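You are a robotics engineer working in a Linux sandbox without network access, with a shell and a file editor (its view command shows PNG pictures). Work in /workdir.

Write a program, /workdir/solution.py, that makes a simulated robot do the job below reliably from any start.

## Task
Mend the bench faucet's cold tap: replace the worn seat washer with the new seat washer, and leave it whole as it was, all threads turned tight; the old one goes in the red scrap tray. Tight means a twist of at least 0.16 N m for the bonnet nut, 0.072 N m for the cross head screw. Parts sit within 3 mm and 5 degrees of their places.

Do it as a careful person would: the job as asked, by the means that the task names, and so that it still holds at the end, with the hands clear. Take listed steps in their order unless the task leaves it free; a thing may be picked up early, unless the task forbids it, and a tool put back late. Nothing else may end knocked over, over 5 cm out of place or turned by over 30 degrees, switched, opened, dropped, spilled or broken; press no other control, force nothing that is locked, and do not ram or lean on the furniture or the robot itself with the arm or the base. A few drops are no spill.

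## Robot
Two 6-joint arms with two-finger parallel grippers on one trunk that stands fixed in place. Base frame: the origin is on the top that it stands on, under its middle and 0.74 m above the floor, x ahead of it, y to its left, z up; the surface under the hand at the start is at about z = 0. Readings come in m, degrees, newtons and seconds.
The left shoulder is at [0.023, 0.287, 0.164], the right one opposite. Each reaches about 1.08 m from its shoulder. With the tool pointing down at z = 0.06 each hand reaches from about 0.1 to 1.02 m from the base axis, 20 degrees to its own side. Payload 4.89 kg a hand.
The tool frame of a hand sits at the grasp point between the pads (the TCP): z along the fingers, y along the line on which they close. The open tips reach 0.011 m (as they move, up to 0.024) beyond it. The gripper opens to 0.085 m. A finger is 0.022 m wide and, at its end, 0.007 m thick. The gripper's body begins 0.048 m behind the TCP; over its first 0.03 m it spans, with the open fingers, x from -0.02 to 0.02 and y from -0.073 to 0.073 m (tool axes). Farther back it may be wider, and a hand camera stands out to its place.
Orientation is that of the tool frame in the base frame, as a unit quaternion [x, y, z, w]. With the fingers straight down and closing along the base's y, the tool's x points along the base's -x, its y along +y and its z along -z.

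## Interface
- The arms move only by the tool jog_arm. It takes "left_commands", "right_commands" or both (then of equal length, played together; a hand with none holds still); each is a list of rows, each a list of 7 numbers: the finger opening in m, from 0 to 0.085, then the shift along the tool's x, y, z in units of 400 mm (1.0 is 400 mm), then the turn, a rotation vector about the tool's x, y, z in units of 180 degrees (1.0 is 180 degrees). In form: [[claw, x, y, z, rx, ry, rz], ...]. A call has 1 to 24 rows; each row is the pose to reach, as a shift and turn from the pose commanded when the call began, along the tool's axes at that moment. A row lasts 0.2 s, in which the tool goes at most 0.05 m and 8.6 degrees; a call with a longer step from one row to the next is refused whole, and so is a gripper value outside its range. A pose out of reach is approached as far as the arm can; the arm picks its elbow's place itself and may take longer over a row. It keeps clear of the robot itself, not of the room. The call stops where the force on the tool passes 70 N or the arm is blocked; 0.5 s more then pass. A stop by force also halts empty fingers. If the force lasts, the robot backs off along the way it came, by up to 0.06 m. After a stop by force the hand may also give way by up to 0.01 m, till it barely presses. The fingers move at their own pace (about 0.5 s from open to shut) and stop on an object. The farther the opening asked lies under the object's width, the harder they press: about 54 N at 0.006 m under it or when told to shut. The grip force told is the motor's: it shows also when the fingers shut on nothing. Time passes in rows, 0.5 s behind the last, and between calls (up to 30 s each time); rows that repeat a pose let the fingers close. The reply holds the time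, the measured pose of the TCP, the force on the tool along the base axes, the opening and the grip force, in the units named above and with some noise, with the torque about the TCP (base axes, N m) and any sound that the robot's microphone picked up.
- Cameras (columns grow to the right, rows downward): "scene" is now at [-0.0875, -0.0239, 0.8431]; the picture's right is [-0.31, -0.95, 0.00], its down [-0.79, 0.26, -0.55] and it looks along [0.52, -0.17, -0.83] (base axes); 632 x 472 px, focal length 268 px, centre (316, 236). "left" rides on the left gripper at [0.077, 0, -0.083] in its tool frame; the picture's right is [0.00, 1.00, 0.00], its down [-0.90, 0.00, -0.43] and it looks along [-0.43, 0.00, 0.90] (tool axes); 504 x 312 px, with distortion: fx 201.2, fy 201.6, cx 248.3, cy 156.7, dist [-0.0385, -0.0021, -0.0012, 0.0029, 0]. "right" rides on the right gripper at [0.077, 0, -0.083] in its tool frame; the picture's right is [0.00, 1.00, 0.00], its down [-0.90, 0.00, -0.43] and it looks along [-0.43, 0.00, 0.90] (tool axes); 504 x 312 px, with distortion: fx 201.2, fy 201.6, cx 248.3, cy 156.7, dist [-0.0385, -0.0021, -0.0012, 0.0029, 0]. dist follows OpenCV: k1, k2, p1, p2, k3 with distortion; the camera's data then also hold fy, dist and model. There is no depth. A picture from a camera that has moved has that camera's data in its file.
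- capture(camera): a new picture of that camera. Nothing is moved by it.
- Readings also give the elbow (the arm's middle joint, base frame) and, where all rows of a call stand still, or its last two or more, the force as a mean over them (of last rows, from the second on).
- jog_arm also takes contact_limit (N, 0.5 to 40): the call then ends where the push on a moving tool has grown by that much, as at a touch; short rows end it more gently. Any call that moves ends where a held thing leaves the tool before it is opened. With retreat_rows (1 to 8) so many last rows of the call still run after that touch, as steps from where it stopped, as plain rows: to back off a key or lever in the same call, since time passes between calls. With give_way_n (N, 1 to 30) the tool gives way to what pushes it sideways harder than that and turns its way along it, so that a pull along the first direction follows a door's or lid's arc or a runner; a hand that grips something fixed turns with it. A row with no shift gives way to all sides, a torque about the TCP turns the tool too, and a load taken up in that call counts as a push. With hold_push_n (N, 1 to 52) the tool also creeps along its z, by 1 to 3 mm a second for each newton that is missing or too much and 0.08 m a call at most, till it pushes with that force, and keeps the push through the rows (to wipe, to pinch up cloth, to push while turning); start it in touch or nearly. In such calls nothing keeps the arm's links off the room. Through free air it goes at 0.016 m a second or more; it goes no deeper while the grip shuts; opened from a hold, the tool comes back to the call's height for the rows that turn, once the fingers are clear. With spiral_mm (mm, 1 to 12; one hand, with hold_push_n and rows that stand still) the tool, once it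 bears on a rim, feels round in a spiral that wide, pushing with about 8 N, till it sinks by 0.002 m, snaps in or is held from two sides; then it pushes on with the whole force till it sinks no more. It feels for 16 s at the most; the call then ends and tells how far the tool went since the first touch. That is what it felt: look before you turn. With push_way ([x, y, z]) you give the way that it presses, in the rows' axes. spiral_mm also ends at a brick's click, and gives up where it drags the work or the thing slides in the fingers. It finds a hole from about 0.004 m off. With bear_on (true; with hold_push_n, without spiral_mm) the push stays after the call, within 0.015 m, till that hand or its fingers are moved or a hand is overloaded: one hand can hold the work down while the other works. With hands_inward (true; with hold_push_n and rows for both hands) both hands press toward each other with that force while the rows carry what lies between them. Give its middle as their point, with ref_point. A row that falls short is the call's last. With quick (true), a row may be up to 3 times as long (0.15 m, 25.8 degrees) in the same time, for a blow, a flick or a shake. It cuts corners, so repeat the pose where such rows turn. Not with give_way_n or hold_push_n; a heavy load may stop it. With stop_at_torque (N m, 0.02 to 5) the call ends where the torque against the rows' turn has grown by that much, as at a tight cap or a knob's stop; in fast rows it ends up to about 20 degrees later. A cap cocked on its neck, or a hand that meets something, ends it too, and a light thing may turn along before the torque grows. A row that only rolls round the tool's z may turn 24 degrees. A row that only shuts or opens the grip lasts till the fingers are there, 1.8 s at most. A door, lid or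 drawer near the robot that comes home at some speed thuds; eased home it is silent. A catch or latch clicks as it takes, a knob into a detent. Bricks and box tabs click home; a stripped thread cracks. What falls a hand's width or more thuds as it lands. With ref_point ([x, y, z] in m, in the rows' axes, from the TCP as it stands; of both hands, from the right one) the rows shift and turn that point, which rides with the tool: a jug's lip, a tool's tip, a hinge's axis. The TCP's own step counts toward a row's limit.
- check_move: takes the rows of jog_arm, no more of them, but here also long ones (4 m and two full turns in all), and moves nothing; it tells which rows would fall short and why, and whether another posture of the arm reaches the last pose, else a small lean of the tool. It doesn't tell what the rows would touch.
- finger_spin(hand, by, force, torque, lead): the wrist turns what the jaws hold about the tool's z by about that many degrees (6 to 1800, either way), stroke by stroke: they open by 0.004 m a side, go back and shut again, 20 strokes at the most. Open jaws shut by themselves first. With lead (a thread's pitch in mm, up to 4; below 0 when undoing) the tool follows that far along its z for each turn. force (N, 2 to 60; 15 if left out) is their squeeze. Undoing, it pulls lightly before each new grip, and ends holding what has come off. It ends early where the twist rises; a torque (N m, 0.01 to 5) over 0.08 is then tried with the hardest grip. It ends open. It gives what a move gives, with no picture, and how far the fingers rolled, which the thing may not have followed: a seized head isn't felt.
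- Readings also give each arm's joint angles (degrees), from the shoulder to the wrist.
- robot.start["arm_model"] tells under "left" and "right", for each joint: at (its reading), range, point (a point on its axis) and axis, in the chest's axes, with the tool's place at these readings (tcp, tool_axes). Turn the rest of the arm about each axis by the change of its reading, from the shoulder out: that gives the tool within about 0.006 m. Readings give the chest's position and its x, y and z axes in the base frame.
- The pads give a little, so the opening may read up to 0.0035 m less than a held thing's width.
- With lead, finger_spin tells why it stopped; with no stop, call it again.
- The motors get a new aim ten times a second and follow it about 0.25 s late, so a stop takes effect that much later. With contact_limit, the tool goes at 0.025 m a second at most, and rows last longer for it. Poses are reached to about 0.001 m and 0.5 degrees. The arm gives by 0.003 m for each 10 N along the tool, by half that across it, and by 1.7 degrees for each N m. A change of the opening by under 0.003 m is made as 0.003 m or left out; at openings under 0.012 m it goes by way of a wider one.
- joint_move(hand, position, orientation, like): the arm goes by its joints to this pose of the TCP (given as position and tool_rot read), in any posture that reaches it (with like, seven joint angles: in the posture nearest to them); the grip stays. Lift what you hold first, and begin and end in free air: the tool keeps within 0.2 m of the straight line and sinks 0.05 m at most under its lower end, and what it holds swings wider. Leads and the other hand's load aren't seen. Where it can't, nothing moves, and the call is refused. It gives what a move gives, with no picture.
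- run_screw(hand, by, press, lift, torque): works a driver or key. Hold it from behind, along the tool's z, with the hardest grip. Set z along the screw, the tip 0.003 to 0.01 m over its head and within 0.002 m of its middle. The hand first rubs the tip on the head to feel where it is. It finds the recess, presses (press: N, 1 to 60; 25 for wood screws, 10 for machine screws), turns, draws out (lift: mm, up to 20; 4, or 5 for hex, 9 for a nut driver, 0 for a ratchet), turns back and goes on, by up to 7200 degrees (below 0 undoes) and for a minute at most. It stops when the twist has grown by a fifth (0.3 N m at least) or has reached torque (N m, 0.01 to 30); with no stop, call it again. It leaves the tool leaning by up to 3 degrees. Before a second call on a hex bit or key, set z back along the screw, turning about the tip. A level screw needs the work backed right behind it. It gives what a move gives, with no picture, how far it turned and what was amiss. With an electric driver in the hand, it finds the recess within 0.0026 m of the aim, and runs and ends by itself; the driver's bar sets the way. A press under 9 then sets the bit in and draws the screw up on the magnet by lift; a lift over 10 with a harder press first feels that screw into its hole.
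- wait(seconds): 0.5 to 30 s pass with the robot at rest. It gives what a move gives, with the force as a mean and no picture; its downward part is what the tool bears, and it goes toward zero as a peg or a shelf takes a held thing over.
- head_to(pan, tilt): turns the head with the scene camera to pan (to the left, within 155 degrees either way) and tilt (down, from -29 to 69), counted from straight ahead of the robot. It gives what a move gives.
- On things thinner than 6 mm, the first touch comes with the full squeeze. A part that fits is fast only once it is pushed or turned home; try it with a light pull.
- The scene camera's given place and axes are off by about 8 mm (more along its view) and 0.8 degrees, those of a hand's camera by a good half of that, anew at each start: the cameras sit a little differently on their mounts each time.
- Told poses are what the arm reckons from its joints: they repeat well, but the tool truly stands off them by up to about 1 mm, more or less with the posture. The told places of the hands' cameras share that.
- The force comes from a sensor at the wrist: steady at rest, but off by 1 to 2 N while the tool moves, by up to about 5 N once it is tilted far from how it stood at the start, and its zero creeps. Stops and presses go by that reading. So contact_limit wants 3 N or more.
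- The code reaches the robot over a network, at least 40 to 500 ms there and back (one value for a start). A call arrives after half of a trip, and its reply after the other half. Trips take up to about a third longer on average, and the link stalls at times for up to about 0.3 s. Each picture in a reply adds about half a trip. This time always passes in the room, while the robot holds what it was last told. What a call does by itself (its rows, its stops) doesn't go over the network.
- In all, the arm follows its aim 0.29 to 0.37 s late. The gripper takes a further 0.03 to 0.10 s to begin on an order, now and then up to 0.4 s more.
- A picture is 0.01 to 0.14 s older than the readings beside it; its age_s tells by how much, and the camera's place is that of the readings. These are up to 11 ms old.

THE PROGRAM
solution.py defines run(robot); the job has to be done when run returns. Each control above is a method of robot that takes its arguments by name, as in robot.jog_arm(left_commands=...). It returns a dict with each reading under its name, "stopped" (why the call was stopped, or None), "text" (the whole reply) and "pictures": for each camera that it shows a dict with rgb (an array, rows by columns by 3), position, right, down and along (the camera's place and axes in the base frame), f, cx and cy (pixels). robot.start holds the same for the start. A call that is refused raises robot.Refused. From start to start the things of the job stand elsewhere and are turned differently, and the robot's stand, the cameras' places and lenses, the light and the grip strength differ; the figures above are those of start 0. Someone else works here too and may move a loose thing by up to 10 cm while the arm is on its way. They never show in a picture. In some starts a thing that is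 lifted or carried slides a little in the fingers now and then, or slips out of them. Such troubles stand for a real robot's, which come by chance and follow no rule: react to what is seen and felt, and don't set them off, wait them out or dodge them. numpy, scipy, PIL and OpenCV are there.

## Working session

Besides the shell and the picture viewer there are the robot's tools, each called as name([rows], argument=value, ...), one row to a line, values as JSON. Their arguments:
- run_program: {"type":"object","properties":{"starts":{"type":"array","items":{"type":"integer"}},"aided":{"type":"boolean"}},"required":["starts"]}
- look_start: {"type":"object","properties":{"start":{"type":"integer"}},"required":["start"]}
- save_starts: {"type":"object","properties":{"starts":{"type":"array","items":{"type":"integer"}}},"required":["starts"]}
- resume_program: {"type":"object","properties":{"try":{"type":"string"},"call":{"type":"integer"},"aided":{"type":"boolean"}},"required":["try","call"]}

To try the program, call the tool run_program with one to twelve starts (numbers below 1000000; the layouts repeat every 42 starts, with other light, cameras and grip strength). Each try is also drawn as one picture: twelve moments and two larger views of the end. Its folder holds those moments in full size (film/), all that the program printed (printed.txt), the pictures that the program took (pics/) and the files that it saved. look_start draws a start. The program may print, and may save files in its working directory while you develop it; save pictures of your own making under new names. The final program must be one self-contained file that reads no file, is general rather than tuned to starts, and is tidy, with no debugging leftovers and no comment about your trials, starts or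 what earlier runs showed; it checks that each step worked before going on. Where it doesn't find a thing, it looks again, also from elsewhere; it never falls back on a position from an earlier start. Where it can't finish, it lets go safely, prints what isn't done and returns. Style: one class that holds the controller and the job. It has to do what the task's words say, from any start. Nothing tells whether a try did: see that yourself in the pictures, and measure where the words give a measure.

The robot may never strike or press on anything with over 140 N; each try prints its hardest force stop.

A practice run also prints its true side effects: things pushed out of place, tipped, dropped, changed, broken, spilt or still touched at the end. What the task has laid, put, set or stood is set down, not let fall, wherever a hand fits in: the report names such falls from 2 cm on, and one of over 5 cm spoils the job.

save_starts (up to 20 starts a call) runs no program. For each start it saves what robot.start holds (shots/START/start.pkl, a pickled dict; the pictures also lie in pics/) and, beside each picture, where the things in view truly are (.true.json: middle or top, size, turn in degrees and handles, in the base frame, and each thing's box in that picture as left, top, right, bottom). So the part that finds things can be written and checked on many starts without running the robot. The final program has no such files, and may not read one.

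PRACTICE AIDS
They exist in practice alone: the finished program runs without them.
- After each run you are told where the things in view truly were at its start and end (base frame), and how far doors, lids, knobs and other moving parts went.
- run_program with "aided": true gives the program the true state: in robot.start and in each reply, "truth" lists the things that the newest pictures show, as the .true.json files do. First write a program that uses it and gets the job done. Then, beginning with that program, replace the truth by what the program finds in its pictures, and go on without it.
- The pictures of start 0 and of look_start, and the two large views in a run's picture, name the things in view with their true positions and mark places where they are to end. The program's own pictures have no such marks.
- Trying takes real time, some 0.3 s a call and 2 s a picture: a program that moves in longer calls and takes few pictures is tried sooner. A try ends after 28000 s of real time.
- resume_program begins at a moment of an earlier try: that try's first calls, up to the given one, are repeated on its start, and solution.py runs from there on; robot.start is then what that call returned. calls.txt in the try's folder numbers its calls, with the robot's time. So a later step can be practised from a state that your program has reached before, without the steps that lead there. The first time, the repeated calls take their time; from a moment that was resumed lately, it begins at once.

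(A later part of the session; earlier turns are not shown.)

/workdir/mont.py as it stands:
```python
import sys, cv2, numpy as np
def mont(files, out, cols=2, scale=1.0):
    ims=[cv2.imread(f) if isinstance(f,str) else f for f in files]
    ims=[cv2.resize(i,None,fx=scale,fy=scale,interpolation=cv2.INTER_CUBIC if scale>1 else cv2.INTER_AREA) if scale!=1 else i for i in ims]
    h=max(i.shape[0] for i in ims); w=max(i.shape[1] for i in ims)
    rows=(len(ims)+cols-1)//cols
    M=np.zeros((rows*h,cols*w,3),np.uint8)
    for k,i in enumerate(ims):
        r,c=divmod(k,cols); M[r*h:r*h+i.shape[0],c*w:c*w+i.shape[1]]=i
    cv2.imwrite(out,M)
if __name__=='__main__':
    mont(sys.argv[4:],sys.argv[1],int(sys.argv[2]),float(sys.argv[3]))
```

```bash
cd /workdir && grep -l run_screw runs/*/calls.txt; for d in $(grep -l run_screw runs/*/calls.txt); do echo $d; grep -n run_screw $d | cut -c1-200; done; ls runs/00[4-9]* runs/01* -d; ls runs/*/x_*.png | grep -v over | tr '\n' ' ' | cut -c1-5000
```

```text
runs/006_start4/calls.txt
runs/007_start4/calls.txt
runs/008_start4/calls.txt
runs/009_start4/calls.txt
runs/010_start4/calls.txt
runs/011_start4/calls.txt
runs/012_start4/calls.txt
runs/013_start4/calls.txt
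runs/014_start4/calls.txt
runs/015_start4/calls.txt
runs/016_start4/calls.txt
runs/017_start4/calls.txt
runs/018_start4/calls.txt
runs/019_start4/calls.txt
runs/020_start4/calls.txt
runs/021_start4/calls.txt
runs/022_start4/calls.txt
runs/006_start4/calls.txt
68:68 138.5 s run_screw
70:70 188.5 s run_screw
runs/007_start4/calls.txt
68:68 138.5 s run_screw
70:70 188.5 s run_screw
74:74 245.1 s run_screw
78:78 308.2 s run_screw
82:82 370.3 s run_screw
86:86 422.4 s run_screw
runs/008_start4/calls.txt
68:68 138.5 s run_screw
70:70 188.5 s run_screw
74:74 245.1 s run_screw
78:78 308.2 s run_screw
82:82 370.3 s run_screw
86:86 422.4 s run_screw
runs/009_start4/calls.txt
68:68 138.5 s run_screw
70:70 188.5 s run_screw
74:74 245.1 s run_screw
78:78 308.2 s run_screw
82:82 370.3 s run_screw
86:86 422.4 s run_screw
runs/010_start4/calls.txt
68:68 138.5 s run_screw
70:70 188.5 s run_screw
74:74 245.1 s run_screw
78:78 308.2 s run_screw
82:82 370.3 s run_screw
86:86 422.4 s run_screw
runs/011_start4/calls.txt
68:68 138.5 s run_screw
70:70 188.5 s run_screw
74:74 245.1 s run_screw
78:78 308.2 s run_screw
82:82 370.3 s run_screw
86:86 422.4 s run_screw
runs/012_start4/calls.txt
68:68 138.5 s run_screw
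70:70 188.5 s run_screw
74:74 245.1 s run_screw
78:78 308.2 s run_screw
82:82 370.3 s run_screw
86:86 422.4 s run_screw
runs/013_start4/calls.txt
68:68 138.5 s run_screw
70:70 188.5 s run_screw
74:74 245.1 s run_screw
78:78 308.2 s run_screw
82:82 370.3 s run_screw
86:86 422.4 s run_screw
runs/014_start4/calls.txt
68:68 138.5 s run_screw
70:70 188.5 s run_screw
74:74 245.1 s run_screw
78:78 308.2 s run_screw
82:82 370.3 s run_screw
86:86 422.4 s run_screw
runs/015_start4/calls.txt
68:68 138.5 s run_screw
70:70 188.5 s run_screw
74:74 245.1 s run_screw
78:78 308.2 s run_screw
82:82 370.3 s run_screw
86:86 422.4 s run_screw
runs/016_start4/calls.txt
68:68 138.5 s run_screw
70:70 188.5 s run_screw
74:74 245.1 s run_screw
78:78 308.2 s run_screw
82:82 370.3 s run_screw
86:86 422.4 s run_screw
runs/017_start4/calls.txt
68:68 138.5 s run_screw
70:70 188.5 s run_screw
74:74 245.1 s run_screw
78:78 308.2 s run_screw
82:82 370.3 s run_screw
86:86 422.4 s run_screw
runs/018_start4/calls.txt
68:68 138.5 s run_screw
70:70 188.5 s run_screw
74:74 245.1 s run_screw
78:78 308.2 s run_screw
82:82 370.3 s run_screw
86:86 422.4 s run_screw
runs/019_start4/calls.txt
68:68 138.5 s run_screw
70:70 188.5 s run_screw
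74:74 245.1 s run_screw
78:78 308.2 s run_screw
82:82 370.3 s run_screw
86:86 422.4 s run_screw
runs/020_start4/calls.txt
68:68 138.5 s run_screw
70:70 188.5 s run_screw
74:74 245.1 s run_screw
78:78 308.2 s run_screw
82:82 370.3 s run_screw
86:86 422.4 s run_screw
runs/021_start4/calls.txt
68:68 138.5 s run_screw
70:70 188.5 s run_screw
74:74 245.1 s run_screw
78:78 308.2 s run_screw
82:82 370.3 s run_screw
86:86 422.4 s run_screw
runs/022_start4/calls.txt
68:68 138.5 s run_screw
70:70 188.5 s run_screw
74:74 245.1 s run_screw
78:78 308.2 s run_screw
82:82 370.3 s run_screw
86:86 422.4 s run_screw
runs/004_start0
runs/005_start4
runs/006_start4
runs/007_start4
runs/008_start4
runs/009_start4
runs/010_start4
runs/011_start4
runs/012_start4
runs/013_start4
runs/014_start4
runs/015_start4
runs/016_start4
runs/017_start4
runs/018_start4
runs/019_start4
runs/004_start0/x_board0.png runs/004_start0/x_board1.png runs/004_start0/x_board2.png runs/004_start0/x_board3.png runs/004_start0/x_board4.png runs/004_start0/x_leaf0.png runs/004_start0/x_leaf1.png runs/004_start0/x_leaf2.png runs/004_start0/x_leaf3.png runs/004_start0/x_tap0.png runs/004_start0/x_tap1.png runs/004_start0/x_tap2.png runs/004_start0/x_tap3.png runs/005_start4/x_l0.png runs/005_start4/x_l1.png runs/005_start4/x_l2.png runs/005_start4/x_r0.png runs/005_start4/x_r1.png runs/005_start4/x_r2.png runs/005_start4/x_r3.png runs/005_start4/x_r4.png runs/005_start4/x_top0.png runs/005_start4/x_top1.png runs/006_start4/x_r0.png runs/006_start4/x_r1.png runs/006_start4/x_r2.png runs/006_start4/x_r3.png runs/006_start4/x_s0.png runs/006_start4/x_s1.png runs/006_start4/x_s2.png runs/006_start4/x_s3.png runs/006_start4/x_s4.png runs/006_start4/x_s5.png runs/007_start4/x_r1.png runs/007_start4/x_r2.png runs/007_start4/x_r3.png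 runs/007_start4/x_r4.png runs/007_start4/x_r5.png runs/007_start4/x_s5.png runs/008_start4/x_h0.png runs/008_start4/x_h1.png runs/008_start4/x_h2.png runs/008_start4/x_n0.png runs/008_start4/x_n1.png runs/008_start4/x_r0.png runs/008_start4/x_r1.png runs/008_start4/x_r2.png runs/008_start4/x_s0.png runs/008_start4/x_s1.png runs/009_start4/x_r0.png runs/009_start4/x_r1.png runs/009_start4/x_r2.png runs/009_start4/x_r3.png runs/009_start4/x_r4.png runs/010_start4/x_c0.png runs/010_start4/x_c1.png runs/010_start4/x_c2.png runs/010_start4/x_n0.png runs/010_start4/x_r0.png runs/010_start4/x_r1.png runs/010_start4/x_r2.png runs/010_start4/x_r3.png runs/010_start4/x_r4.png runs/010_start4/x_w0.png runs/010_start4/x_w1.png runs/011_start4/x_c0.png runs/011_start4/x_c1.png runs/011_start4/x_c2.png runs/011_start4/x_n0.png runs/011_start4/x_r0.png runs/011_start4/x_r1.png runs/011_start4/x_r2.png runs/011_start4/x_r3.png runs/011_start4/x_r4.png runs/011_start4/x_w0.png runs/011_start4/x_w1.png runs/012_start4/x_r0.png runs/012_start4/x_w0.png runs/012_start4/x_w1.png runs/012_start4/x_w2.png runs/012_start4/x_w3.png runs/013_start4/x_r1.png runs/013_start4/x_r2.png runs/013_start4/x_r3.png runs/013_start4/x_sc.png runs/013_start4/x_w4.png runs/013_start4/x_w5.png runs/013_start4/x_w6.png runs/013_start4/x_w7.png runs/014_start4/x_r0.png runs/015_start4/x_r2.png runs/015_start4/x_r3.png runs/015_start4/x_r4.png runs/015_start4/x_r5.png runs/016_start4/x_r4.png runs/016_start4/x_r5.png runs/017_start4/x_r5.png runs/018_start4/x_d-170.png runs/018_start4/x_d-80.png runs/018_start4/x_d10.png runs/018_start4/x_d100.png runs/018_start4/x_l0.png runs/018_start4/x_l1.png runs/018_start4/x_r0.png runs/018_start4/x_r1.png runs/019_start4/x_a0.png runs/019_start4/x_a1.png runs/020_start4/x_a.png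 runs/021_start4/x_a.png runs/022_start4/x_c0.png runs/022_start4/x_c1.png runs/022_start4/x_c2.png runs/022_start4/x_c3.png runs/022_start4/x_c4.png runs/022_start4/x_c5.png runs/022_start4/x_s.png runs/023_start0/x_cap0.png runs/023_start0/x_cap1.png runs/023_start0/x_cap2.png runs/023_start0/x_cap3.png runs/023_start0/x_cap4.png runs/023_start0/x_cap5.png runs/023_start0/x_drv0.png runs/023_start0/x_drv1.png runs/023_start0/x_drv2.png runs/023_start0/x_tray.png runs/023_start0/x_w0.png runs/023_start1/x_cap0.png runs/023_start1/x_cap1.png runs/023_start1/x_cap2.png runs/023_start1/x_cap3.png runs/023_start1/x_cap4.png runs/023_start1/x_cap5.png runs/023_start1/x_drv0.png runs/023_start1/x_drv1.png runs/023_start1/x_drv2.png runs/023_start1/x_tray.png runs/023_start1/x_w0.png runs/023_start1/x_w1.png runs/023_start1/x_w2.png runs/023_start2/x_cap0.png runs/023_start2/x_cap1.png runs/023_start2/x_cap2.png runs/023_start2/x_cap3.png runs/023_start2/x_cap4.png runs/023_start2/x_cap5.png runs/023_start2/x_drv0.png runs/023_start2/x_drv1.png runs/023_start2/x_drv2.png runs/023_start2/x_tray.png runs/023_start2/x_w0.png runs/023_start2/x_w1.png runs/023_start2/x_w2.png runs/023_start30/x_cap0.png runs/023_start30/x_cap1.png runs/023_start30/x_cap2.png runs/023_start30/x_cap3.png runs/023_start30/x_cap4.png runs/023_start30/x_cap5.png runs/023_start30/x_drv0.png runs/023_start30/x_drv1.png runs/023_start30/x_drv2.png runs/023_start30/x_tray.png 
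```

```bash
cd /workdir && cut -c1-260 runs/006_start4/printed.txt | tail -30; echo; cut -c1-260 runs/007_start4/printed.txt | tail -40; python - <<E
import cv2
from mont import mont
ims=[cv2.imread('runs/018_start4/x_d%s.png'%k) for k in ('-170','-80','10','100')]+[cv2.imread('runs/019_start4/x_a0.png'),cv2.imread('runs/006_start4/x_s0.png')]
mont([i[90:290,150:350] for i in ims],'v/a.png',3,2.5)
E
```

```text
left_finger_gap: 0.0259
left_gripper_force: 39.0
left_joint angles: [47.0, 3.6, 0.0, 100.1, 102.8, 90.6, 134.4]
left_elbow: [0.0731, 0.3961, 0.588]
right_position: [0.3084, -0.1114, 0.1789]
right_tool_rot: [-0.639, 0.642, 0.3, 0.299]
right
     fluted cold handle [0.308, -0.04, 0.116] [0.04, 0.04, 0.048] -114.0 0 [0.092, 0.14] 
     cross head screw [0.308, -0.04, 0.135] [0.009, 0.009, 0.015] 122.0 0 [0.127, 0.142] 
     short cross screwdriver [0.307, -0.039, 0.213] [0.03, 0.027, 0.137] 27.0 0 [0.145, 0.282] 
 t 188.5 p [0.308, -0.0392, 0.2535] q [-0.674, 0.738, 0.009, 0.005] F [-0.9, 0.9, -1.5] T [-0.15, -0.14, 0.0] gap 0.0259 gf 38.7 stop None
   extra {'turned': -876.0}
time_s: 188.5
left_position: [0.308, -0.0392, 0.2535]
left_tool_rot: [-0.674, 0.738, 0.009, 0.005]
left_force: [-0.9, 0.9, -1.5]
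left_torque: [-0.15, -0.14, 0.0]
left_finger_gap: 0.0259
left_gripper_force: 38.7
left_joint angles: [47.0, 3.8, 0.0, 99.6, 102.3, 90.6, 131.9]
left_elbow: [0.074, 0.3948, 0.5881]
right_position: [0.3084, -0.1114, 0.1789]
right_tool_rot: [-0.639, 0.642, 0.3, 0.299]
right
     fluted cold handle [0.308, -0.04, 0.116] [0.04, 0.04, 0.048] -114.0 0 [0.092, 0.14] 
     cross head screw [0.308, -0.04, 0.136] [0.009, 0.009, 0.015] -150.0 0 [0.129, 0.144] 
     short cross screwdriver [0.308, -0.04, 0.215] [0.03, 0.027, 0.137] 25.0 0 [0.146, 0.283] 
     fluted cold handle [0.308, -0.04, 0.116] [0.04, 0.04, 0.048] -114.0 0 [0.092, 0.14] 
     cross head screw [0.308, -0.04, 0.136] [0.009, 0.009, 0.015] -150.0 0 [0.129, 0.144] 
     short cross screwdriver [0.308, -0.04, 0.235] [0.03, 0.027, 0.137] 25.0 0 [0.166, 0.304] 

 t 245.1 p [0.3083, -0.0391, 0.2545] q [0.733, -0.68, -0.008, -0.006] F [-0.1, 0.6, -1.6] T [-0.1, -0.02, -0.01] gap 0.0259 gf 38.4 stop None
   | turned: -181.0
     fluted cold handle [0.308, -0.04, 0.116] [0.04, 0.04, 0.048] -114.0 0 [0.092, 0.14] 
     cross head screw [0.308, -0.04, 0.137] [0.009, 0.009, 0.015] -56.0 0 [0.13, 0.145] 
     short cross screwdriver [0.308, -0.04, 0.215] [0.03, 0.027, 0.137] 34.0 0 [0.147, 0.284] 
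 t 308.2 p [0.3079, -0.0387, 0.2521] q [0.324, 0.946, 0.001, 0.004] F [-0.3, 0.1, -1.2] T [-0.05, -0.06, 0.01] gap 0.0259 gf 38.7 stop None
   | turned: -719.0
     fluted cold handle [0.308, -0.04, 0.116] [0.04, 0.04, 0.048] -114.0 0 [0.092, 0.14] 
     cross head screw [0.308, -0.04, 0.138] [0.009, 0.009, 0.015] -174.0 0 [0.131, 0.146] 
     short cross screwdriver [0.307, -0.039, 0.213] [0.03, 0.027, 0.137] -98.0 1 [0.145, 0.282] 
 t 370.3 p [0.3072, -0.0388, 0.2553] q [0.711, -0.703, -0.007, -0.006] F [-0.3, 0.0, -2.1] T [-0.01, -0.04, 0.0] gap 0.0259 gf 38.9 stop None
   | turned: -131.0
     fluted cold handle [0.308, -0.04, 0.116] [0.04, 0.04, 0.048] -114.0 0 [0.092, 0.14] 
     cross head screw [0.307, -0.04, 0.138] [0.009, 0.009, 0.015] 32.0 0 [0.131, 0.146] 
     short cross screwdriver [0.307, -0.04, 0.216] [0.03, 0.027, 0.137] 31.0 0 [0.148, 0.285] 
 t 422.4 p [0.308, -0.0389, 0.2553] q [-0.704, 0.71, 0.009, 0.007] F [-0.6, 0.1, -2.0] T [-0.04, -0.08, 0.0] gap 0.0259 gf 38.6 stop None
   | turned: -271.0
     fluted cold handle [0.308, -0.04, 0.116] [0.04, 0.04, 0.048] -114.0 0 [0.092, 0.14] 
     cross head screw [0.307, -0.04, 0.138] [0.009, 0.009, 0.015] 117.0 0 [0.131, 0.146] 
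     short cross screwdriver [0.308, -0.04, 0.217] [0.03, 0.027, 0.137] 29.0 0 [0.148, 0.285] 
     fluted cold handle [0.308, -0.04, 0.116] [0.04, 0.04, 0.048] -114.0 0 [0.092, 0.14] 
     cross head screw [0.307, -0.04, 0.138] [0.009, 0.009, 0.015] 117.0 0 [0.131, 0.146] 
     short cross screwdriver [0.307, -0.039, 0.236] [0.03, 0.027, 0.137] 29.0 0 [0.168, 0.305] 
```

View /workdir/v/a.png

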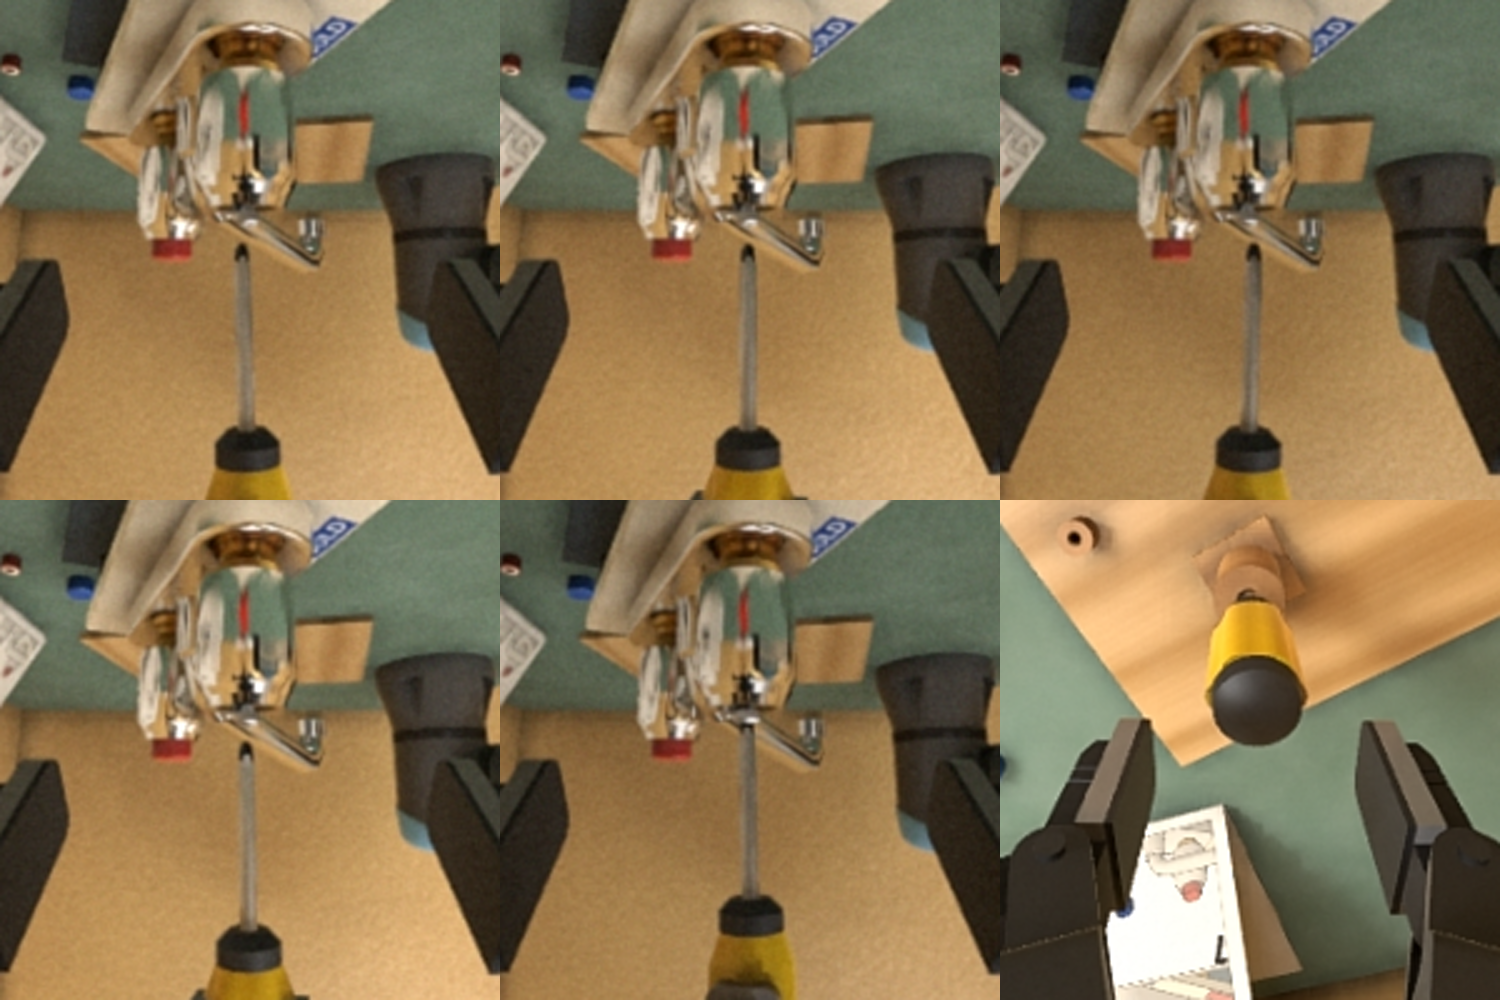

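```bash
cd /workdir && python - <<E
import cv2
from mont import mont
ims=[cv2.imread(f) for f in ['runs/018_start4/x_l0.png','runs/018_start4/x_l1.png']+['runs/006_start4/x_s%d.png'%k for k in (1,2,3,4)]]
mont([i[110:312,150:350] for i in ims],'v/a.png',3,2.5)
E
```

```text
(no output)
```

View /workdir/v/a.png

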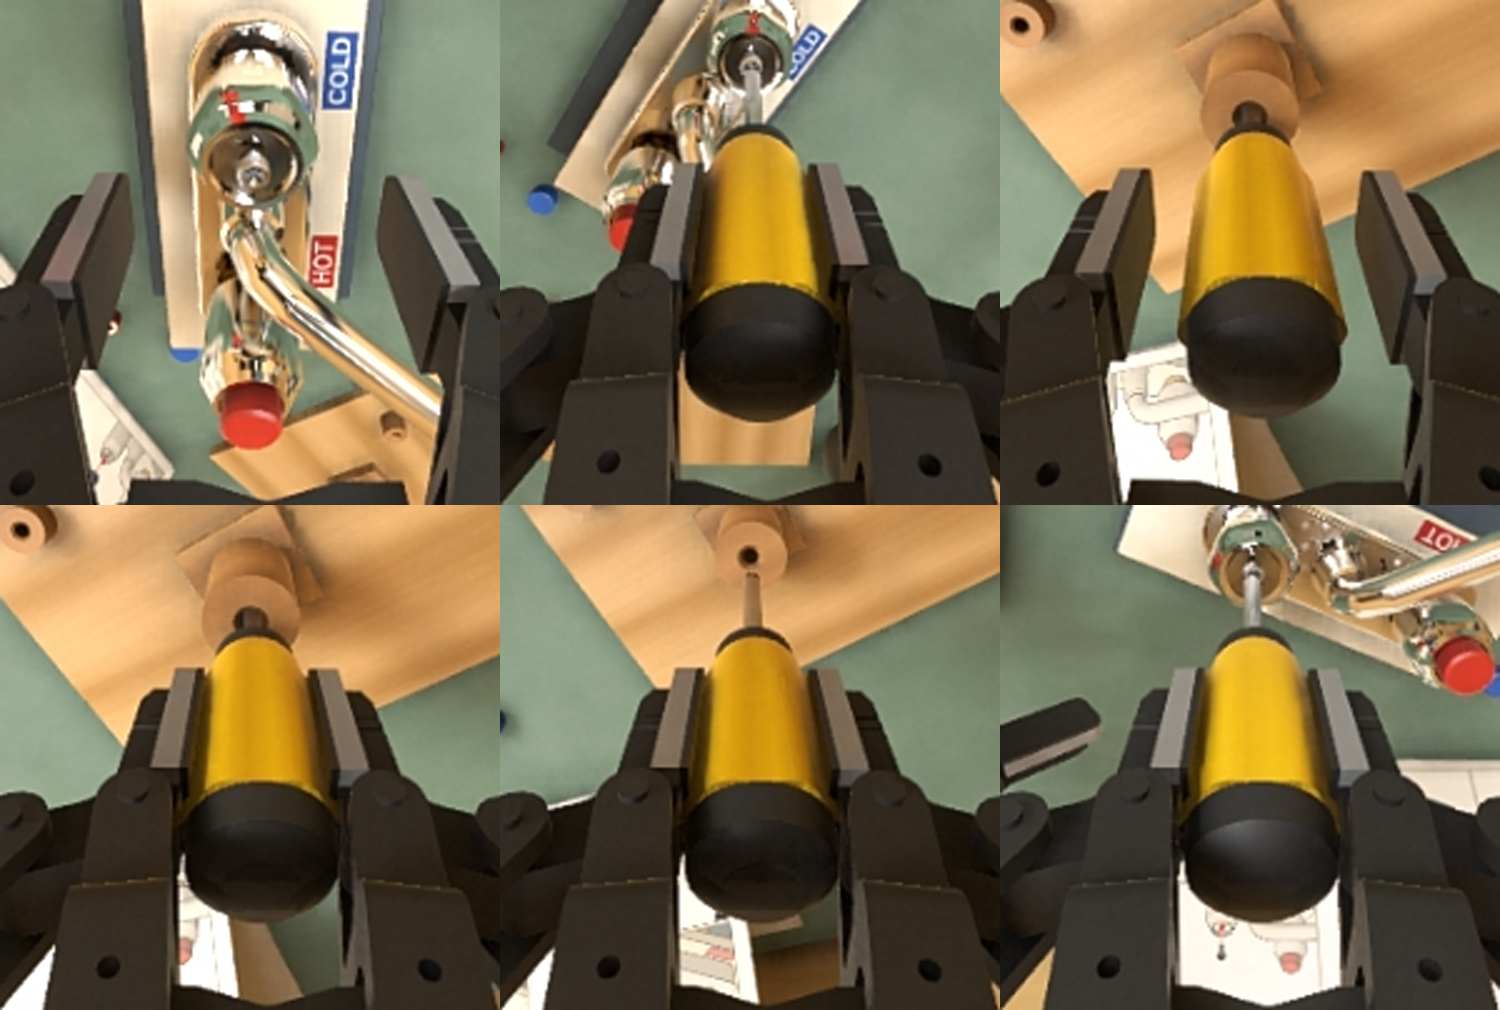

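```bash
mkdir -p /workdir/old && cd /workdir && cp solution.py old/survey.py && cat > proto.py <<'E'
import cv2, numpy as np, pickle
from scipy.spatial import cKDTree
from scipy.spatial.transform import Rotation
UP=np.array([0,0,1.]); SIDE={'left':1,'right':-1}
def unit(deg):
    a=np.radians(deg); return np.stack([np.cos(a),np.sin(a),0*a],-1)
def frame(pose):
    pose=np.asarray(pose,float); lean=np.radians(pose[...,4:5])
    y=unit(pose[...,3]+90); z=-np.sin(lean)*unit(pose[...,3])-np.cos(lean)*UP
    return np.stack([np.cross(y,z),y,z],-1)
HAND=np.array([[0,0,-.262,.04],[0,0,-.22,.04],[0,0,-.18,.04],[0,0,-.14,.04],[0,0,-.1,.04],[0,.045,-.06,.025],[0,-.045,-.06,.025],[0,0,-.068,.02],[.077,0,-.09,.025]])
def arm(hand,poses):
    side=SIDE[hand]; base=np.array([.06,.42*side,.164]); poses=np.atleast_2d(poses)
    axes=frame(poses); tool=axes[...,2]; w2=poses[:,:3]-.242*tool
    out=w2-base; r=np.hypot(out[:,0],out[:,1])
    heading=np.degrees(np.arctan2(out[:,1],out[:,0])+side*np.arcsin(np.minimum(1,.1333/r)))
    u=unit(heading); m=unit(heading+90); n=-side*m
    a5=np.cross(tool,m); a5/=np.linalg.norm(a5,axis=1,keepdims=True)
    w1=w2-.0997*a5-.1333*n
    rad=np.sum((w1-base)*u,1); rise=w1[:,2]-base[2]; span=np.hypot(rad,rise)
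    el=np.arctan2(rise,rad)+np.arccos(np.clip((.425**2+span**2-.3922**2)/(.85*span),-1,1))
    elbow=base+.425*(np.cos(el)[:,None]*u+np.sin(el)[:,None]*UP)
    up=[(base+(elbow-base)*k+.138*n,.055) for k in np.linspace(0,1,7)]+[(base+.158*n,.06),(base+0*n,.06),(base-.1*UP+0*n,.075)]
    fore=[(elbow+.027*n,.055),(elbow+.087*n,.055)]+[(elbow+(w1-elbow)*k+.007*n,.04) for k in np.linspace(.15,1,6)]+[(w1+k*n,.04) for k in (-.013,.06,.13)]+[(w2-.05*a5,.04)]
    hb=[(poses[:,:3]+axes@b[:3],b[3]) for b in HAND]
    balls=up+fore+hb
    c=np.stack([b[0] for b in balls],1); R=np.array([b[1] for b in balls])
    nu,nh=len(up),len(hb)
    own=(np.linalg.norm(c[:,:nu,None]-c[:,None,-nh:],axis=-1)-R[:nu,None]-R[-nh:]).min((1,2))
    return c,R,dict(reach=.812-span,fold=span-.12,r=r-.1333,own=own,heading=heading)
def margins(hand,poses,wall):
    c,R,m=arm(hand,poses)
    m['wall']=(wall-c[:,10:,1]-R[10:]).min(1)
    m['mast']=(np.hypot(c[...,0],c[...,1])-.055-R).min(1)
    m.pop('heading')
    return m
E
python - <<E
from proto import *
L=pickle.load(open('layouts.pkl','rb'))
for s in range(42):
    l=L[s]
    t=l['blue button cap']['centre']; d=l['short cross screwdriver']['centre']
    wall=l['red shop towel']['centre'][1]+1.255 if 'red shop towel' in l else max(.53,d[1]+.35)
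    out='%2d wall %.2f%s'%(s,wall,' ' if 'red shop towel' in l else '?')
    for h in SIDE:
        res={}
        for nm,P in (('tap',[[t[0],t[1],z,y,0] for z in (.118,.2,.29) for y in range(0,360,45)]),('drv',[[d[0],d[1],z,0,0] for z in (.124,.29)]),('way',[[t[0]+(d[0]-t[0])*k,t[1]+(d[1]-t[1])*k,.29,0,0] for k in np.linspace(0,1,7)])):
            for k,v in margins(h,np.array(P),wall).items(): res[nm+'.'+k]=v.min()
        w=sorted(res,key=res.get)[:2]
        out+=' | %s '%h[0]+' '.join('%-9s %4.0f'%(k,res[k]*1000) for k in w)
    lf=l['faucet leaflet']; out+=' | leaf %.2f %.2f %d'%(lf['centre'][0]-t[0],lf['centre'][1]-t[1],lf['yaw'])
    print(out)
E
```

```text
 0 wall 0.69? | l tap.mast   134 way.mast   134 | r drv.reach    5 way.reach    5 | leaf 0.33 -0.01 -86
 1 wall 0.63  | l tap.mast   107 way.mast   127 | r drv.mast    66 way.mast    74 | leaf 0.21 0.04 -90
 2 wall 0.58  | l way.wall    82 drv.wall    94 | r drv.mast    67 way.mast    85 | leaf 0.31 -0.03 -88
 3 wall 0.53? | l drv.wall    20 way.wall    20 | r tap.own     60 drv.mast   105 | leaf 0.30 0.09 -90
 4 wall 0.71? | l drv.own    143 drv.mast   147 | r drv.reach   -4 way.reach   -4 | leaf 0.31 0.11 -90
 5 wall 0.73? | l tap.mast   132 way.mast   132 | r drv.reach  -48 way.reach  -48 | leaf 0.33 -0.02 -92
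 6 wall 0.83  | l way.mast   117 drv.mast   117 | r drv.reach -115 way.reach -115 | leaf 0.30 0.01 -90
 7 wall 0.58  | l way.wall    87 tap.mast    93 | r drv.mast    65 way.mast    81 | leaf 0.27 0.14 -85
 8 wall 0.63  | l tap.mast   117 way.mast   139 | r drv.mast    48 way.mast    55 | leaf 0.21 0.01 -90
 9 wall 0.56? | l way.wall    33 drv.wall    54 | r drv.mast    70 way.mast    88 | leaf 0.34 0.16 -90
10 wall 0.83  | l drv.mast    78 way.mast    78 | r drv.reach -107 way.reach -107 | leaf 0.33 0.02 -88
11 wall 0.53  | l drv.wall    23 way.wall    23 | r tap.own     94 drv.mast   106 | leaf 0.27 -0.01 -90
12 wall 0.72? | l drv.mast   143 way.mast   143 | r drv.reach  -23 way.reach  -23 | leaf 0.31 0.02 -91
13 wall 0.53  | l way.wall    53 drv.wall    58 | r drv.mast    78 way.mast    89 | leaf 0.35 -0.01 -89
14 wall 0.59? | l way.wall   107 drv.wall   120 | r drv.mast    55 way.mast    65 | leaf 0.23 0.05 -90
15 wall 0.68  | l tap.mast    87 way.mast    87 | r drv.mast    35 way.mast    39 | leaf 0.35 0.06 -90
16 wall 0.55? | l way.wall    59 drv.wall    64 | r drv.mast    72 way.mast    89 | leaf 0.21 -0.02 -90
17 wall 0.66? | l tap.mast   128 way.mast   152 | r drv.reach   19 way.reach   19 | leaf 0.21 0.09 -90
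18 wall 0.53  | l drv.wall    35 way.wall    35 | r tap.own     99 drv.mast   106 | leaf 0.34 0.08 -90
19 wall 0.78  | l drv.mast   119 way.mast   119 | r drv.reach  -63 way.reach  -63 | leaf 0.27 0.04 -90
20 wall 0.53  | l drv.wall    59 way.wall    59 | r drv.mast    95 way.mast   111 | leaf 0.23 0.03 -90
21 wall 0.88  | l way.mast    71 drv.mast    73 | r drv.reach -149 way.reach -149 | leaf 0.26 0.05 -91
22 wall 0.58  | l tap.mast    93 way.wall   102 | r drv.mast    81 way.mast    95 | leaf 0.30 0.03 -92
23 wall 0.73? | l drv.mast   143 way.mast   143 | r drv.reach  -42 way.reach  -42 | leaf 0.32 0.01 -87
24 wall 0.53  | l drv.wall    53 way.wall    53 | r drv.mast    94 way.mast   112 | leaf 0.28 0.07 -90
25 wall 0.72? | l tap.mast   125 way.mast   125 | r drv.reach  -34 way.reach  -34 | leaf 0.34 0.02 -91
26 wall 0.58  | l way.wall    74 drv.wall    89 | r drv.mast    71 way.mast    92 | leaf 0.32 -0.02 -92
27 wall 0.58  | l tap.mast    83 drv.wall    93 | r drv.mast   102 tap.own    120 | leaf 0.32 -0.01 -89
28 wall 0.53? | l drv.wall    34 way.wall    34 | r drv.mast    90 way.mast   116 | leaf 0.26 0.01 -88
29 wall 0.63  | l tap.mast   125 way.mast   140 | r drv.reach   35 way.reach   35 | leaf 0.32 0.05 -94
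30 wall 0.53? | l drv.wall    21 way.wall    21 | r drv.mast   113 tap.own    146 | leaf 0.23 0.10 -87
31 wall 0.78  | l tap.mast    94 way.mast    94 | r drv.reach  -34 way.reach  -34 | leaf 0.31 0.06 -86
32 wall 0.83  | l drv.mast    99 way.mast    99 | r drv.reach -107 way.reach -107 | leaf 0.31 0.03 -90
33 wall 0.83  | l drv.mast   115 way.mast   115 | r drv.reach -124 way.reach -124 | leaf 0.29 0.03 -89
34 wall 0.63? | l tap.mast   132 way.wall   146 | r drv.reach   47 way.reach   47 | leaf 0.30 0.02 -90
35 wall 0.83  | l drv.mast   114 way.mast   114 | r drv.reach -122 way.reach -122 | leaf 0.31 0.04 -90
36 wall 0.83  | l drv.mast   117 way.mast   117 | r drv.reach  -90 way.reach  -90 | leaf 0.28 0.01 -90
37 wall 0.63  | l tap.mast   100 way.mast   120 | r drv.mast    62 way.mast    80 | leaf 0.22 0.08 -91
38 wall 0.64? | l way.wall   139 drv.own    144 | r drv.mast    35 way.mast    39 | leaf 0.27 0.06 -90
39 wall 0.83  | l drv.mast    94 way.mast    94 | r drv.reach  -75 way.reach  -75 | leaf 0.22 -0.02 -91
40 wall 0.73  | l tap.mast   127 way.mast   127 | r drv.reach    8 way.reach    8 | leaf 0.34 0.04 -88
41 wall 0.53  | l way.wall    46 drv.wall    49 | r drv.mast    89 tap.own    101 | leaf 0.38 0.03 -94
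```

```bash
cd /workdir && for k in 010 011 012 013 014 015 016 017; do echo == $k; grep -v -E "faucet|driver|tray|extra|^$" runs/${k}_start4/printed.txt | sed -e 's/q \[[^]]*\]//' -e 's/T \[[^]]*\]//' -e 's/stop None//' | cut -c1-150 | head -34; done | cut -c1-150 | head -150
```

```text
== 010
 t 609.7 p [0.309, -0.0381, 0.174]  F [0.4, -0.4, -1.0]  gap 0.0281 gf 39.2 
     cold stem cartridge [0.307, -0.04, 0.114] [0.021, 0.021, 0.041] -114.0 0 [0.093, 0.134] 
     bonnet nut [0.309, -0.039, 0.155] [0.028, 0.032, 0.026] 39.0 1 [0.141, 0.168] 
down t 614.5 p [0.3111, -0.0411, 0.1051]  F [0.3, 1.2, 0.9]  gap 0.0276 gf 38.6 stop stopped in row 2 (left hand): the force on the tool changed by as
     bonnet nut [0.226, 0.144, 0.104] [0.028, 0.032, 0.026] 37.0 0 [0.091, 0.117] 
     cold stem cartridge [0.226, 0.144, 0.114] [0.021, 0.021, 0.041] -116.0 0 [0.093, 0.134] 
grip t 627.3 p [0.3075, -0.0395, 0.1449]  F [0.1, 0.1, -0.7]  gap 0.0 gf 31.1 
pull t 628.5 p [0.3075, -0.0392, 0.147]  F [0.0, -0.2, -0.8]  gap 0.0 gf 31.6 
pull t 629.5 p [0.3074, -0.0394, 0.149]  F [0.1, -0.2, -0.9]  gap 0.0 gf 31.5 
pull t 630.6 p [0.3075, -0.0394, 0.1512]  F [-0.2, -0.1, -0.9]  gap 0.0 gf 31.7 
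pull t 631.7 p [0.3074, -0.0393, 0.1533]  F [0.2, 0.0, -1.4]  gap 0.0 gf 31.4 
pull t 632.8 p [0.3075, -0.0394, 0.155]  F [0.6, -0.6, -1.2]  gap 0.0 gf 31.5 
pull t 633.8 p [0.3077, -0.0394, 0.1569]  F [0.2, -0.4, -1.3]  gap 0.0 gf 31.6 
     cold stem cartridge [0.226, 0.144, 0.114] [0.021, 0.021, 0.041] -116.0 0 [0.093, 0.134] 
     cold stem cartridge [0.226, 0.144, 0.114] [0.021, 0.021, 0.041] -116.0 0 [0.093, 0.134] 
down t 642.9 p [0.1394, 0.1989, 0.0443]  F [0.4, 0.3, -0.7]  gap 0.0 gf 31.5 
     cold stem cartridge [0.226, 0.144, 0.114] [0.021, 0.021, 0.041] -116.0 0 [0.093, 0.134] 
     cold stem cartridge [0.226, 0.144, 0.114] [0.021, 0.021, 0.041] -116.0 0 [0.093, 0.134] 
real 45.275641441345215
== 011
 t 609.1 p [0.3072, -0.0399, 0.1751]  F [0.7, -0.3, -1.8]  gap 0.0281 gf 39.0 
     cold stem cartridge [0.307, -0.04, 0.114] [0.021, 0.021, 0.041] -114.0 0 [0.093, 0.134] 
     bonnet nut [0.307, -0.041, 0.156] [0.028, 0.032, 0.026] 16.0 1 [0.142, 0.169] 
down t 618.3 p [0.4796, 0.0518, 0.0327]  F [0.1, -0.3, 0.3]  gap 0.0281 gf 38.7 stop stopped in row 6 (left hand): the force on the tool changed by as
     bonnet nut [0.48, 0.051, 0.013] [0.028, 0.032, 0.026] -90.0 0 [0.0, 0.027] 
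     cold stem cartridge [0.307, -0.04, 0.114] [0.021, 0.021, 0.041] -114.0 0 [0.093, 0.134] 
grip t 630.7 p [0.3065, -0.0404, 0.1454]  F [-2.1, 1.1, -0.5]  gap 0.0089 gf 38.9 
pull t 631.9 p [0.3066, -0.0404, 0.1454]  F [-2.8, -0.2, -5.5]  gap 0.0089 gf 38.4 
pull t 633.0 p [0.3066, -0.0404, 0.1454]  F [-2.0, -1.3, -10.3]  gap 0.0089 gf 38.5 
pull t 634.0 p [0.3066, -0.0403, 0.1454]  F [-1.2, -2.6, -15.4]  gap 0.0089 gf 39.4 
pull t 635.1 p [0.3071, -0.0405, 0.1537]  F [0.4, -0.1, -1.3]  gap 0.0089 gf 39.0 
pull t 636.2 p [0.307, -0.0402, 0.1555]  F [0.2, -0.3, -0.9]  gap 0.0089 gf 38.1 
pull t 637.2 p [0.3071, -0.0406, 0.1575]  F [0.2, -0.2, -1.2]  gap 0.0089 gf 38.8 
     cold stem cartridge [0.308, -0.04, 0.126] [0.021, 0.021, 0.041] -114.0 0 [0.105, 0.146] 
     worn seat washer [0.307, -0.04, 0.096] [0.014, 0.014, 0.011] -114.0 0 [0.09, 0.101] 
     cold stem cartridge [0.308, -0.04, 0.146] [0.021, 0.021, 0.041] -114.0 0 [0.125, 0.166] 
     worn seat washer [0.307, -0.04, 0.096] [0.014, 0.014, 0.011] -114.0 0 [0.09, 0.101] 
down t 645.7 p [0.4402, -0.0415, 0.0525]  F [0.4, 0.0, 0.2]  gap 0.0089 gf 38.5 stop stopped in row 7 (left hand): the force on the tool changed by as
     cold stem cartridge [0.442, -0.042, 0.021] [0.021, 0.021, 0.041] -180.0 0 [0.0, 0.041] 
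     cold stem cartridge [0.442, -0.042, 0.021] [0.021, 0.021, 0.041] -180.0 0 [0.0, 0.041] 
     worn seat washer [0.307, -0.04, 0.096] [0.014, 0.014, 0.011] -114.0 0 [0.09, 0.101] 
real 50.977662324905396
== 012
grip t 664.4 p [0.3068, -0.0398, 0.1184]  F [0.2, 0.2, -0.8]  gap 0.0132 gf 7.3 
pull t 665.6 p [0.307, -0.0399, 0.1205]  F [0.2, 0.4, -0.8]  gap 0.0132 gf 7.5 
pull t 666.7 p [0.307, -0.0399, 0.1224]  F [0.3, 0.2, -0.4]  gap 0.0132 gf 6.6 
pull t 667.8 p [0.3068, -0.0398, 0.1244]  F [0.0, 0.2, -0.5]  gap 0.0132 gf 7.6 
pull t 668.8 p [0.3069, -0.0399, 0.1264]  F [0.6, 0.2, -0.6]  gap 0.0132 gf 6.6 
     worn seat washer [0.307, -0.04, 0.123] [0.014, 0.014, 0.011] -114.0 0 [0.118, 0.129] 
down t 677.8 p [0.4789, 0.1101, 0.0285]  F [0.5, 0.0, 0.0]  gap 0.0132 gf 6.9 stop stopped in row 8 (left hand): the force on the tool changed by as m
     worn seat washer [0.48, 0.11, 0.006] [0.014, 0.014, 0.011] -180.0 0 [0.0, 0.011] 
 t 690.7 p [0.2397, 0.3864, 0.2279]  F [0.9, -0.2, -0.7]  gap 0.0295 gf 0.0 
[-37.4, -58.1, 0.0, 136.1, 77.9, 89.6, -37.4]
Traceback (most recent call last):
  File "solution.py", line 82, in run
    x.go(h,W+0.23*Z,down(0)); x.show(h); print(x.last['left_joint angles']); x.go(h,W+0.05*Z,hold=2); t=x.pic(h,'w4'); tr(t,['wash'])
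                                                                             ~~~~^^^^^^^^^^^^^^^^^^^
  File "solution.py", line 46, in go
    elif np.linalg.norm(s.p[h]-s.last[h+'_position'])>0.01: raise RuntimeError('off '+s.last['text'])
                                                            ^^^^^^^^^^^^^^^^^^^^^^^^^^^^^^^^^^^^^^^^^
RuntimeError: off time_s: 692.0
left_position: [0.24, 0.3872, 0.1374]
left_tool_rot: [-0.001, 1.0, -0.002, 0.001]
left_force: [0.7, 0.1, -0.7]
left_torque: [-0.04, 0.11, 0.01]
left_finger_gap: 0.0295
left_gripper_force: 0.3
left_joint angles: [-37.1, -60.0, 0.0, 149.6, 89.5, 89.8, -37.0]
left_elbow: [-0.229, 0.192, 0.377]
left hand out of reach, approached as far as the arm can: row 3 (row 3: the arm would meet the robot's body; short by 0.016 m and 0.0 degrees)
right_position: [0.3083, -0.1113, 0.1788]
right_tool_rot: [-0.64, 0.642, 0.3, 0.299]
right_force: [1.0, -1.5, 0.6]
== 013
0.28 every row is in reach
0.26 every row is in reach
0.24 left hand would fall short: row 2 (row 2: the arm would meet the robot's body; short by 0.008 m and 0.0 degrees; no clear posture reaches the las
0.22 left hand would fall short: row 2 (row 2: the arm would meet the robot's body; short by 0.028 m and 0.0 degrees; no clear posture reaches the las
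0.2 left hand would fall short: row 1, 2 (row 1: the arm would meet the robot's body; short by 0.032 m and 0.0 degrees; no clear posture reaches the l
[-15.9, -9.3, 0.0, 78.6, 69.3, 89.8, -15.8]
[0.188, 0.442] right hand would fall short: row 1, 2 (row 1: the arm would meet the robot's body; short by 0.019 m and 0.0 degrees; no clear posture r
[0.25, 0.448] right hand would fall short: row 1, 2 (row 1: joint 3 at its end (1 is at the shoulder); short by 0.018 m and 0.0 degrees; another postu
[0.25, 0.47] right hand would fall short: row 1, 2 (row 1: joint 3 at its end (1 is at the shoulder); short by 0.042 m and 0.0 degrees; no clear postu
[0.3, 0.47] right hand would fall short: row 1, 2 (row 1: joint 3 at its end (1 is at the shoulder); short by 0.054 m and 0.0 degrees; another posture
[0.16, 0.33] right hand would fall short: row 1, 2 (row 1: the arm would meet the other arm; short by 0.103 m and 0.0 degrees; no clear posture reache
[0.16, 0.25] right hand would fall short: row 1, 2 (row 1: the arm would meet the other arm; short by 0.047 m and 0.0 degrees; no clear posture reache
 t 702.3 p [0.2395, 0.3876, 0.2394]  F [0.4, -0.4, 0.0]  gap 0.0305 gf 0.1 
[68.2, 50.5, 0.0, 32.5, 82.9, 90.3, -21.6]
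     new seat washer [0.242, 0.387, 0.015] [0.014, 0.014, 0.011] 81.0 0 [0.009, 0.02] 
     worn seat washer [0.48, 0.11, 0.006] [0.014, 0.014, 0.011] -180.0 0 [0.0, 0.011] 
grip t 707.8 p [0.2402, 0.3874, 0.0382]  F [-0.3, 0.2, 0.3]  gap 0.0127 gf 13.4 
 t 709.3 p [0.2402, 0.3872, 0.0599]  F [0.0, -0.2, -0.5]  gap 0.0127 gf 13.5 
     new seat washer [0.307, -0.041, 0.105] [0.014, 0.014, 0.011] 58.0 1 [0.099, 0.111] 
     worn seat washer [0.48, 0.11, 0.006] [0.014, 0.014, 0.011] -180.0 0 [0.0, 0.011] 
down t 718.5 p [0.3072, -0.0392, 0.12]  F [0.1, 0.8, -0.5]  gap 0.0127 gf 12.9 stop stopped in row 11 (right hand): the force on the tool changed by a
   | right joints allow a turn about the tool's z of: [200.0, -140.0] | stopped in row 11 (right hand): the force on the tool changed by as much as wa
     new seat washer [0.307, -0.04, 0.097] [0.014, 0.014, 0.011] 58.0 1 [0.091, 0.102] 
     worn seat washer [0.48, 0.11, 0.006] [0.014, 0.014, 0.011] -180.0 0 [0.0, 0.011] 
push t 719.7 p [0.3072, -0.0397, 0.1192]  F [0.1, 3.4, 2.3]  gap 0.0127 gf 12.9 
   | right joints allow a turn about the tool's z of: [200.0, -140.0]
push t 720.8 p [0.3072, -0.0395, 0.119]  F [-1.8, -0.2, 7.3]  gap 0.0127 gf 13.2 
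   | right joints allow a turn about the tool's z of: [200.0, -140.0]
push t 721.9 p [0.3072, -0.0395, 0.1188]  F [-2.2, 2.0, 9.6]  gap 0.0127 gf 13.1 
   | right joints allow a turn about the tool's z of: [200.0, -140.0]
     new seat washer [0.307, -0.04, 0.096] [0.014, 0.014, 0.011] 57.0 0 [0.09, 0.101] 
     worn seat washer [0.48, 0.11, 0.006] [0.014, 0.014, 0.011] -180.0 0 [0.0, 0.011] 
     new seat washer [0.307, -0.04, 0.096] [0.014, 0.014, 0.011] 57.0 0 [0.09, 0.101] 
     worn seat washer [0.48, 0.11, 0.006] [0.014, 0.014, 0.011] -180.0 0 [0.0, 0.011] 
== 014
grip t 739.5 p [0.4424, -0.0426, 0.0522]  F [0.6, -0.2, -0.5]  gap 0.0089 gf 38.6 
over [0, 0] t 745.9 p [0.3073, -0.0407, 0.1569]  F [0.6, -0.4, -0.8]  gap 0.0089 gf 38.4 
down t 747.6 p [0.3081, -0.0404, 0.151]  F [0.9, -0.1, -1.1]  gap 0.0089 gf 38.7 stopped in row 6 (
     new seat washer [0.307, -0.04, 0.095] [0.014, 0.014, 0.011] 57.0 0 [0.09, 0.101] 
     cold stem cartridge [0.308, -0.041, 0.12] [0.021, 0.021, 0.041] -113.0 2 [0.099, 0.14] 
over [0.001, 0] t 751.0 p [0.3083, -0.0395, 0.1573]  F [0.6, 0.0, -0.8]  gap 0.0089 gf 39.6 
down t 753.2 p [0.3077, -0.0399, 0.1467]  F [-0.3, 0.5, 1.0]  gap 0.0089 gf 38.7 stopped in row 8 (
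     cold stem cartridge [0.307, -0.041, 0.115] [0.021, 0.021, 0.041] -112.0 2 [0.094, 0.136] 
over [0.002, 0] t 756.8 p [0.3096, -0.0397, 0.1568]  F [0.2, -0.2, -0.5]  gap 0.0089 gf 38.9 
down t 758.5 p [0.3091, -0.0404, 0.1514]  F [0.1, -0.3, 0.0]  gap 0.0091 gf 39.2 stopped in row 6 (
     new seat washer [0.308, -0.04, 0.095] [0.014, 0.014, 0.011] 58.0 0 [0.09, 0.101] 
     cold stem cartridge [0.309, -0.041, 0.12] [0.021, 0.021, 0.041] -113.0 3 [0.099, 0.141] 
over [0, 0.002] t 761.9 p [0.3073, -0.038, 0.1564]  F [1.0, -0.1, -0.3]  gap 0.0089 gf 39.0 
down t 763.5 p [0.3071, -0.038, 0.1523]  F [0.4, -0.2, -1.1]  gap 0.0089 gf 38.7 stopped in row 5 (
     new seat washer [0.307, -0.04, 0.096] [0.014, 0.014, 0.011] 58.0 0 [0.09, 0.101] 
     cold stem cartridge [0.307, -0.039, 0.121] [0.021, 0.021, 0.041] -112.0 1 [0.1, 0.142] 
over [0.003, 0] t 766.9 p [0.3103, -0.0398, 0.1564]  F [0.2, 0.1, -0.7]  gap 0.0089 gf 38.9 
down t 768.5 p [0.31, -0.0403, 0.1526]  F [0.1, -0.1, -0.7]  gap 0.0089 gf 38.5 stopped in row 5 (
     new seat washer [0.307, -0.04, 0.096] [0.014, 0.014, 0.011] 58.0 0 [0.09, 0.101] 
     cold stem cartridge [0.31, -0.041, 0.121] [0.021, 0.021, 0.041] -112.0 2 [0.1, 0.142] 
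down t 774.1 p [0.3074, -0.0397, 0.1464]  F [0.3, 0.2, 0.3]  gap 0.0089 gf 38.8 stopped in row 8 (
push t 775.2 p [0.3074, -0.0401, 0.1462]  F [-0.1, 2.8, 4.5]  gap 0.0089 gf 38.6 
   | 
push t 776.2 p [0.3076, -0.04, 0.146]  F [-1.5, 2.5, 9.4]  gap 0.0089 gf 38.6 
   | 
push t 777.3 p [0.3078, -0.04, 0.1459]  F [-1.7, 3.1, 14.2]  gap 0.0089 gf 38.7 
   | 
push t 778.4 p [0.3079, -0.04, 0.1459]  F [-2.6, 3.3, 16.5]  gap 0.0089 gf 38.5 
   | 
push t 779.5 p [0.3076, -0.0386, 0.1451]  F [-3.5, 12.1, 23.0]  gap 0.0089 gf 38.9 
   | heard: snap
Traceback (most recent call last):
== 015
relax t 780.5 p [0.3076, -0.0386, 0.1451]  F [0.4, 7.4, 0.6]  gap 0.0089 gf 38.7 
```

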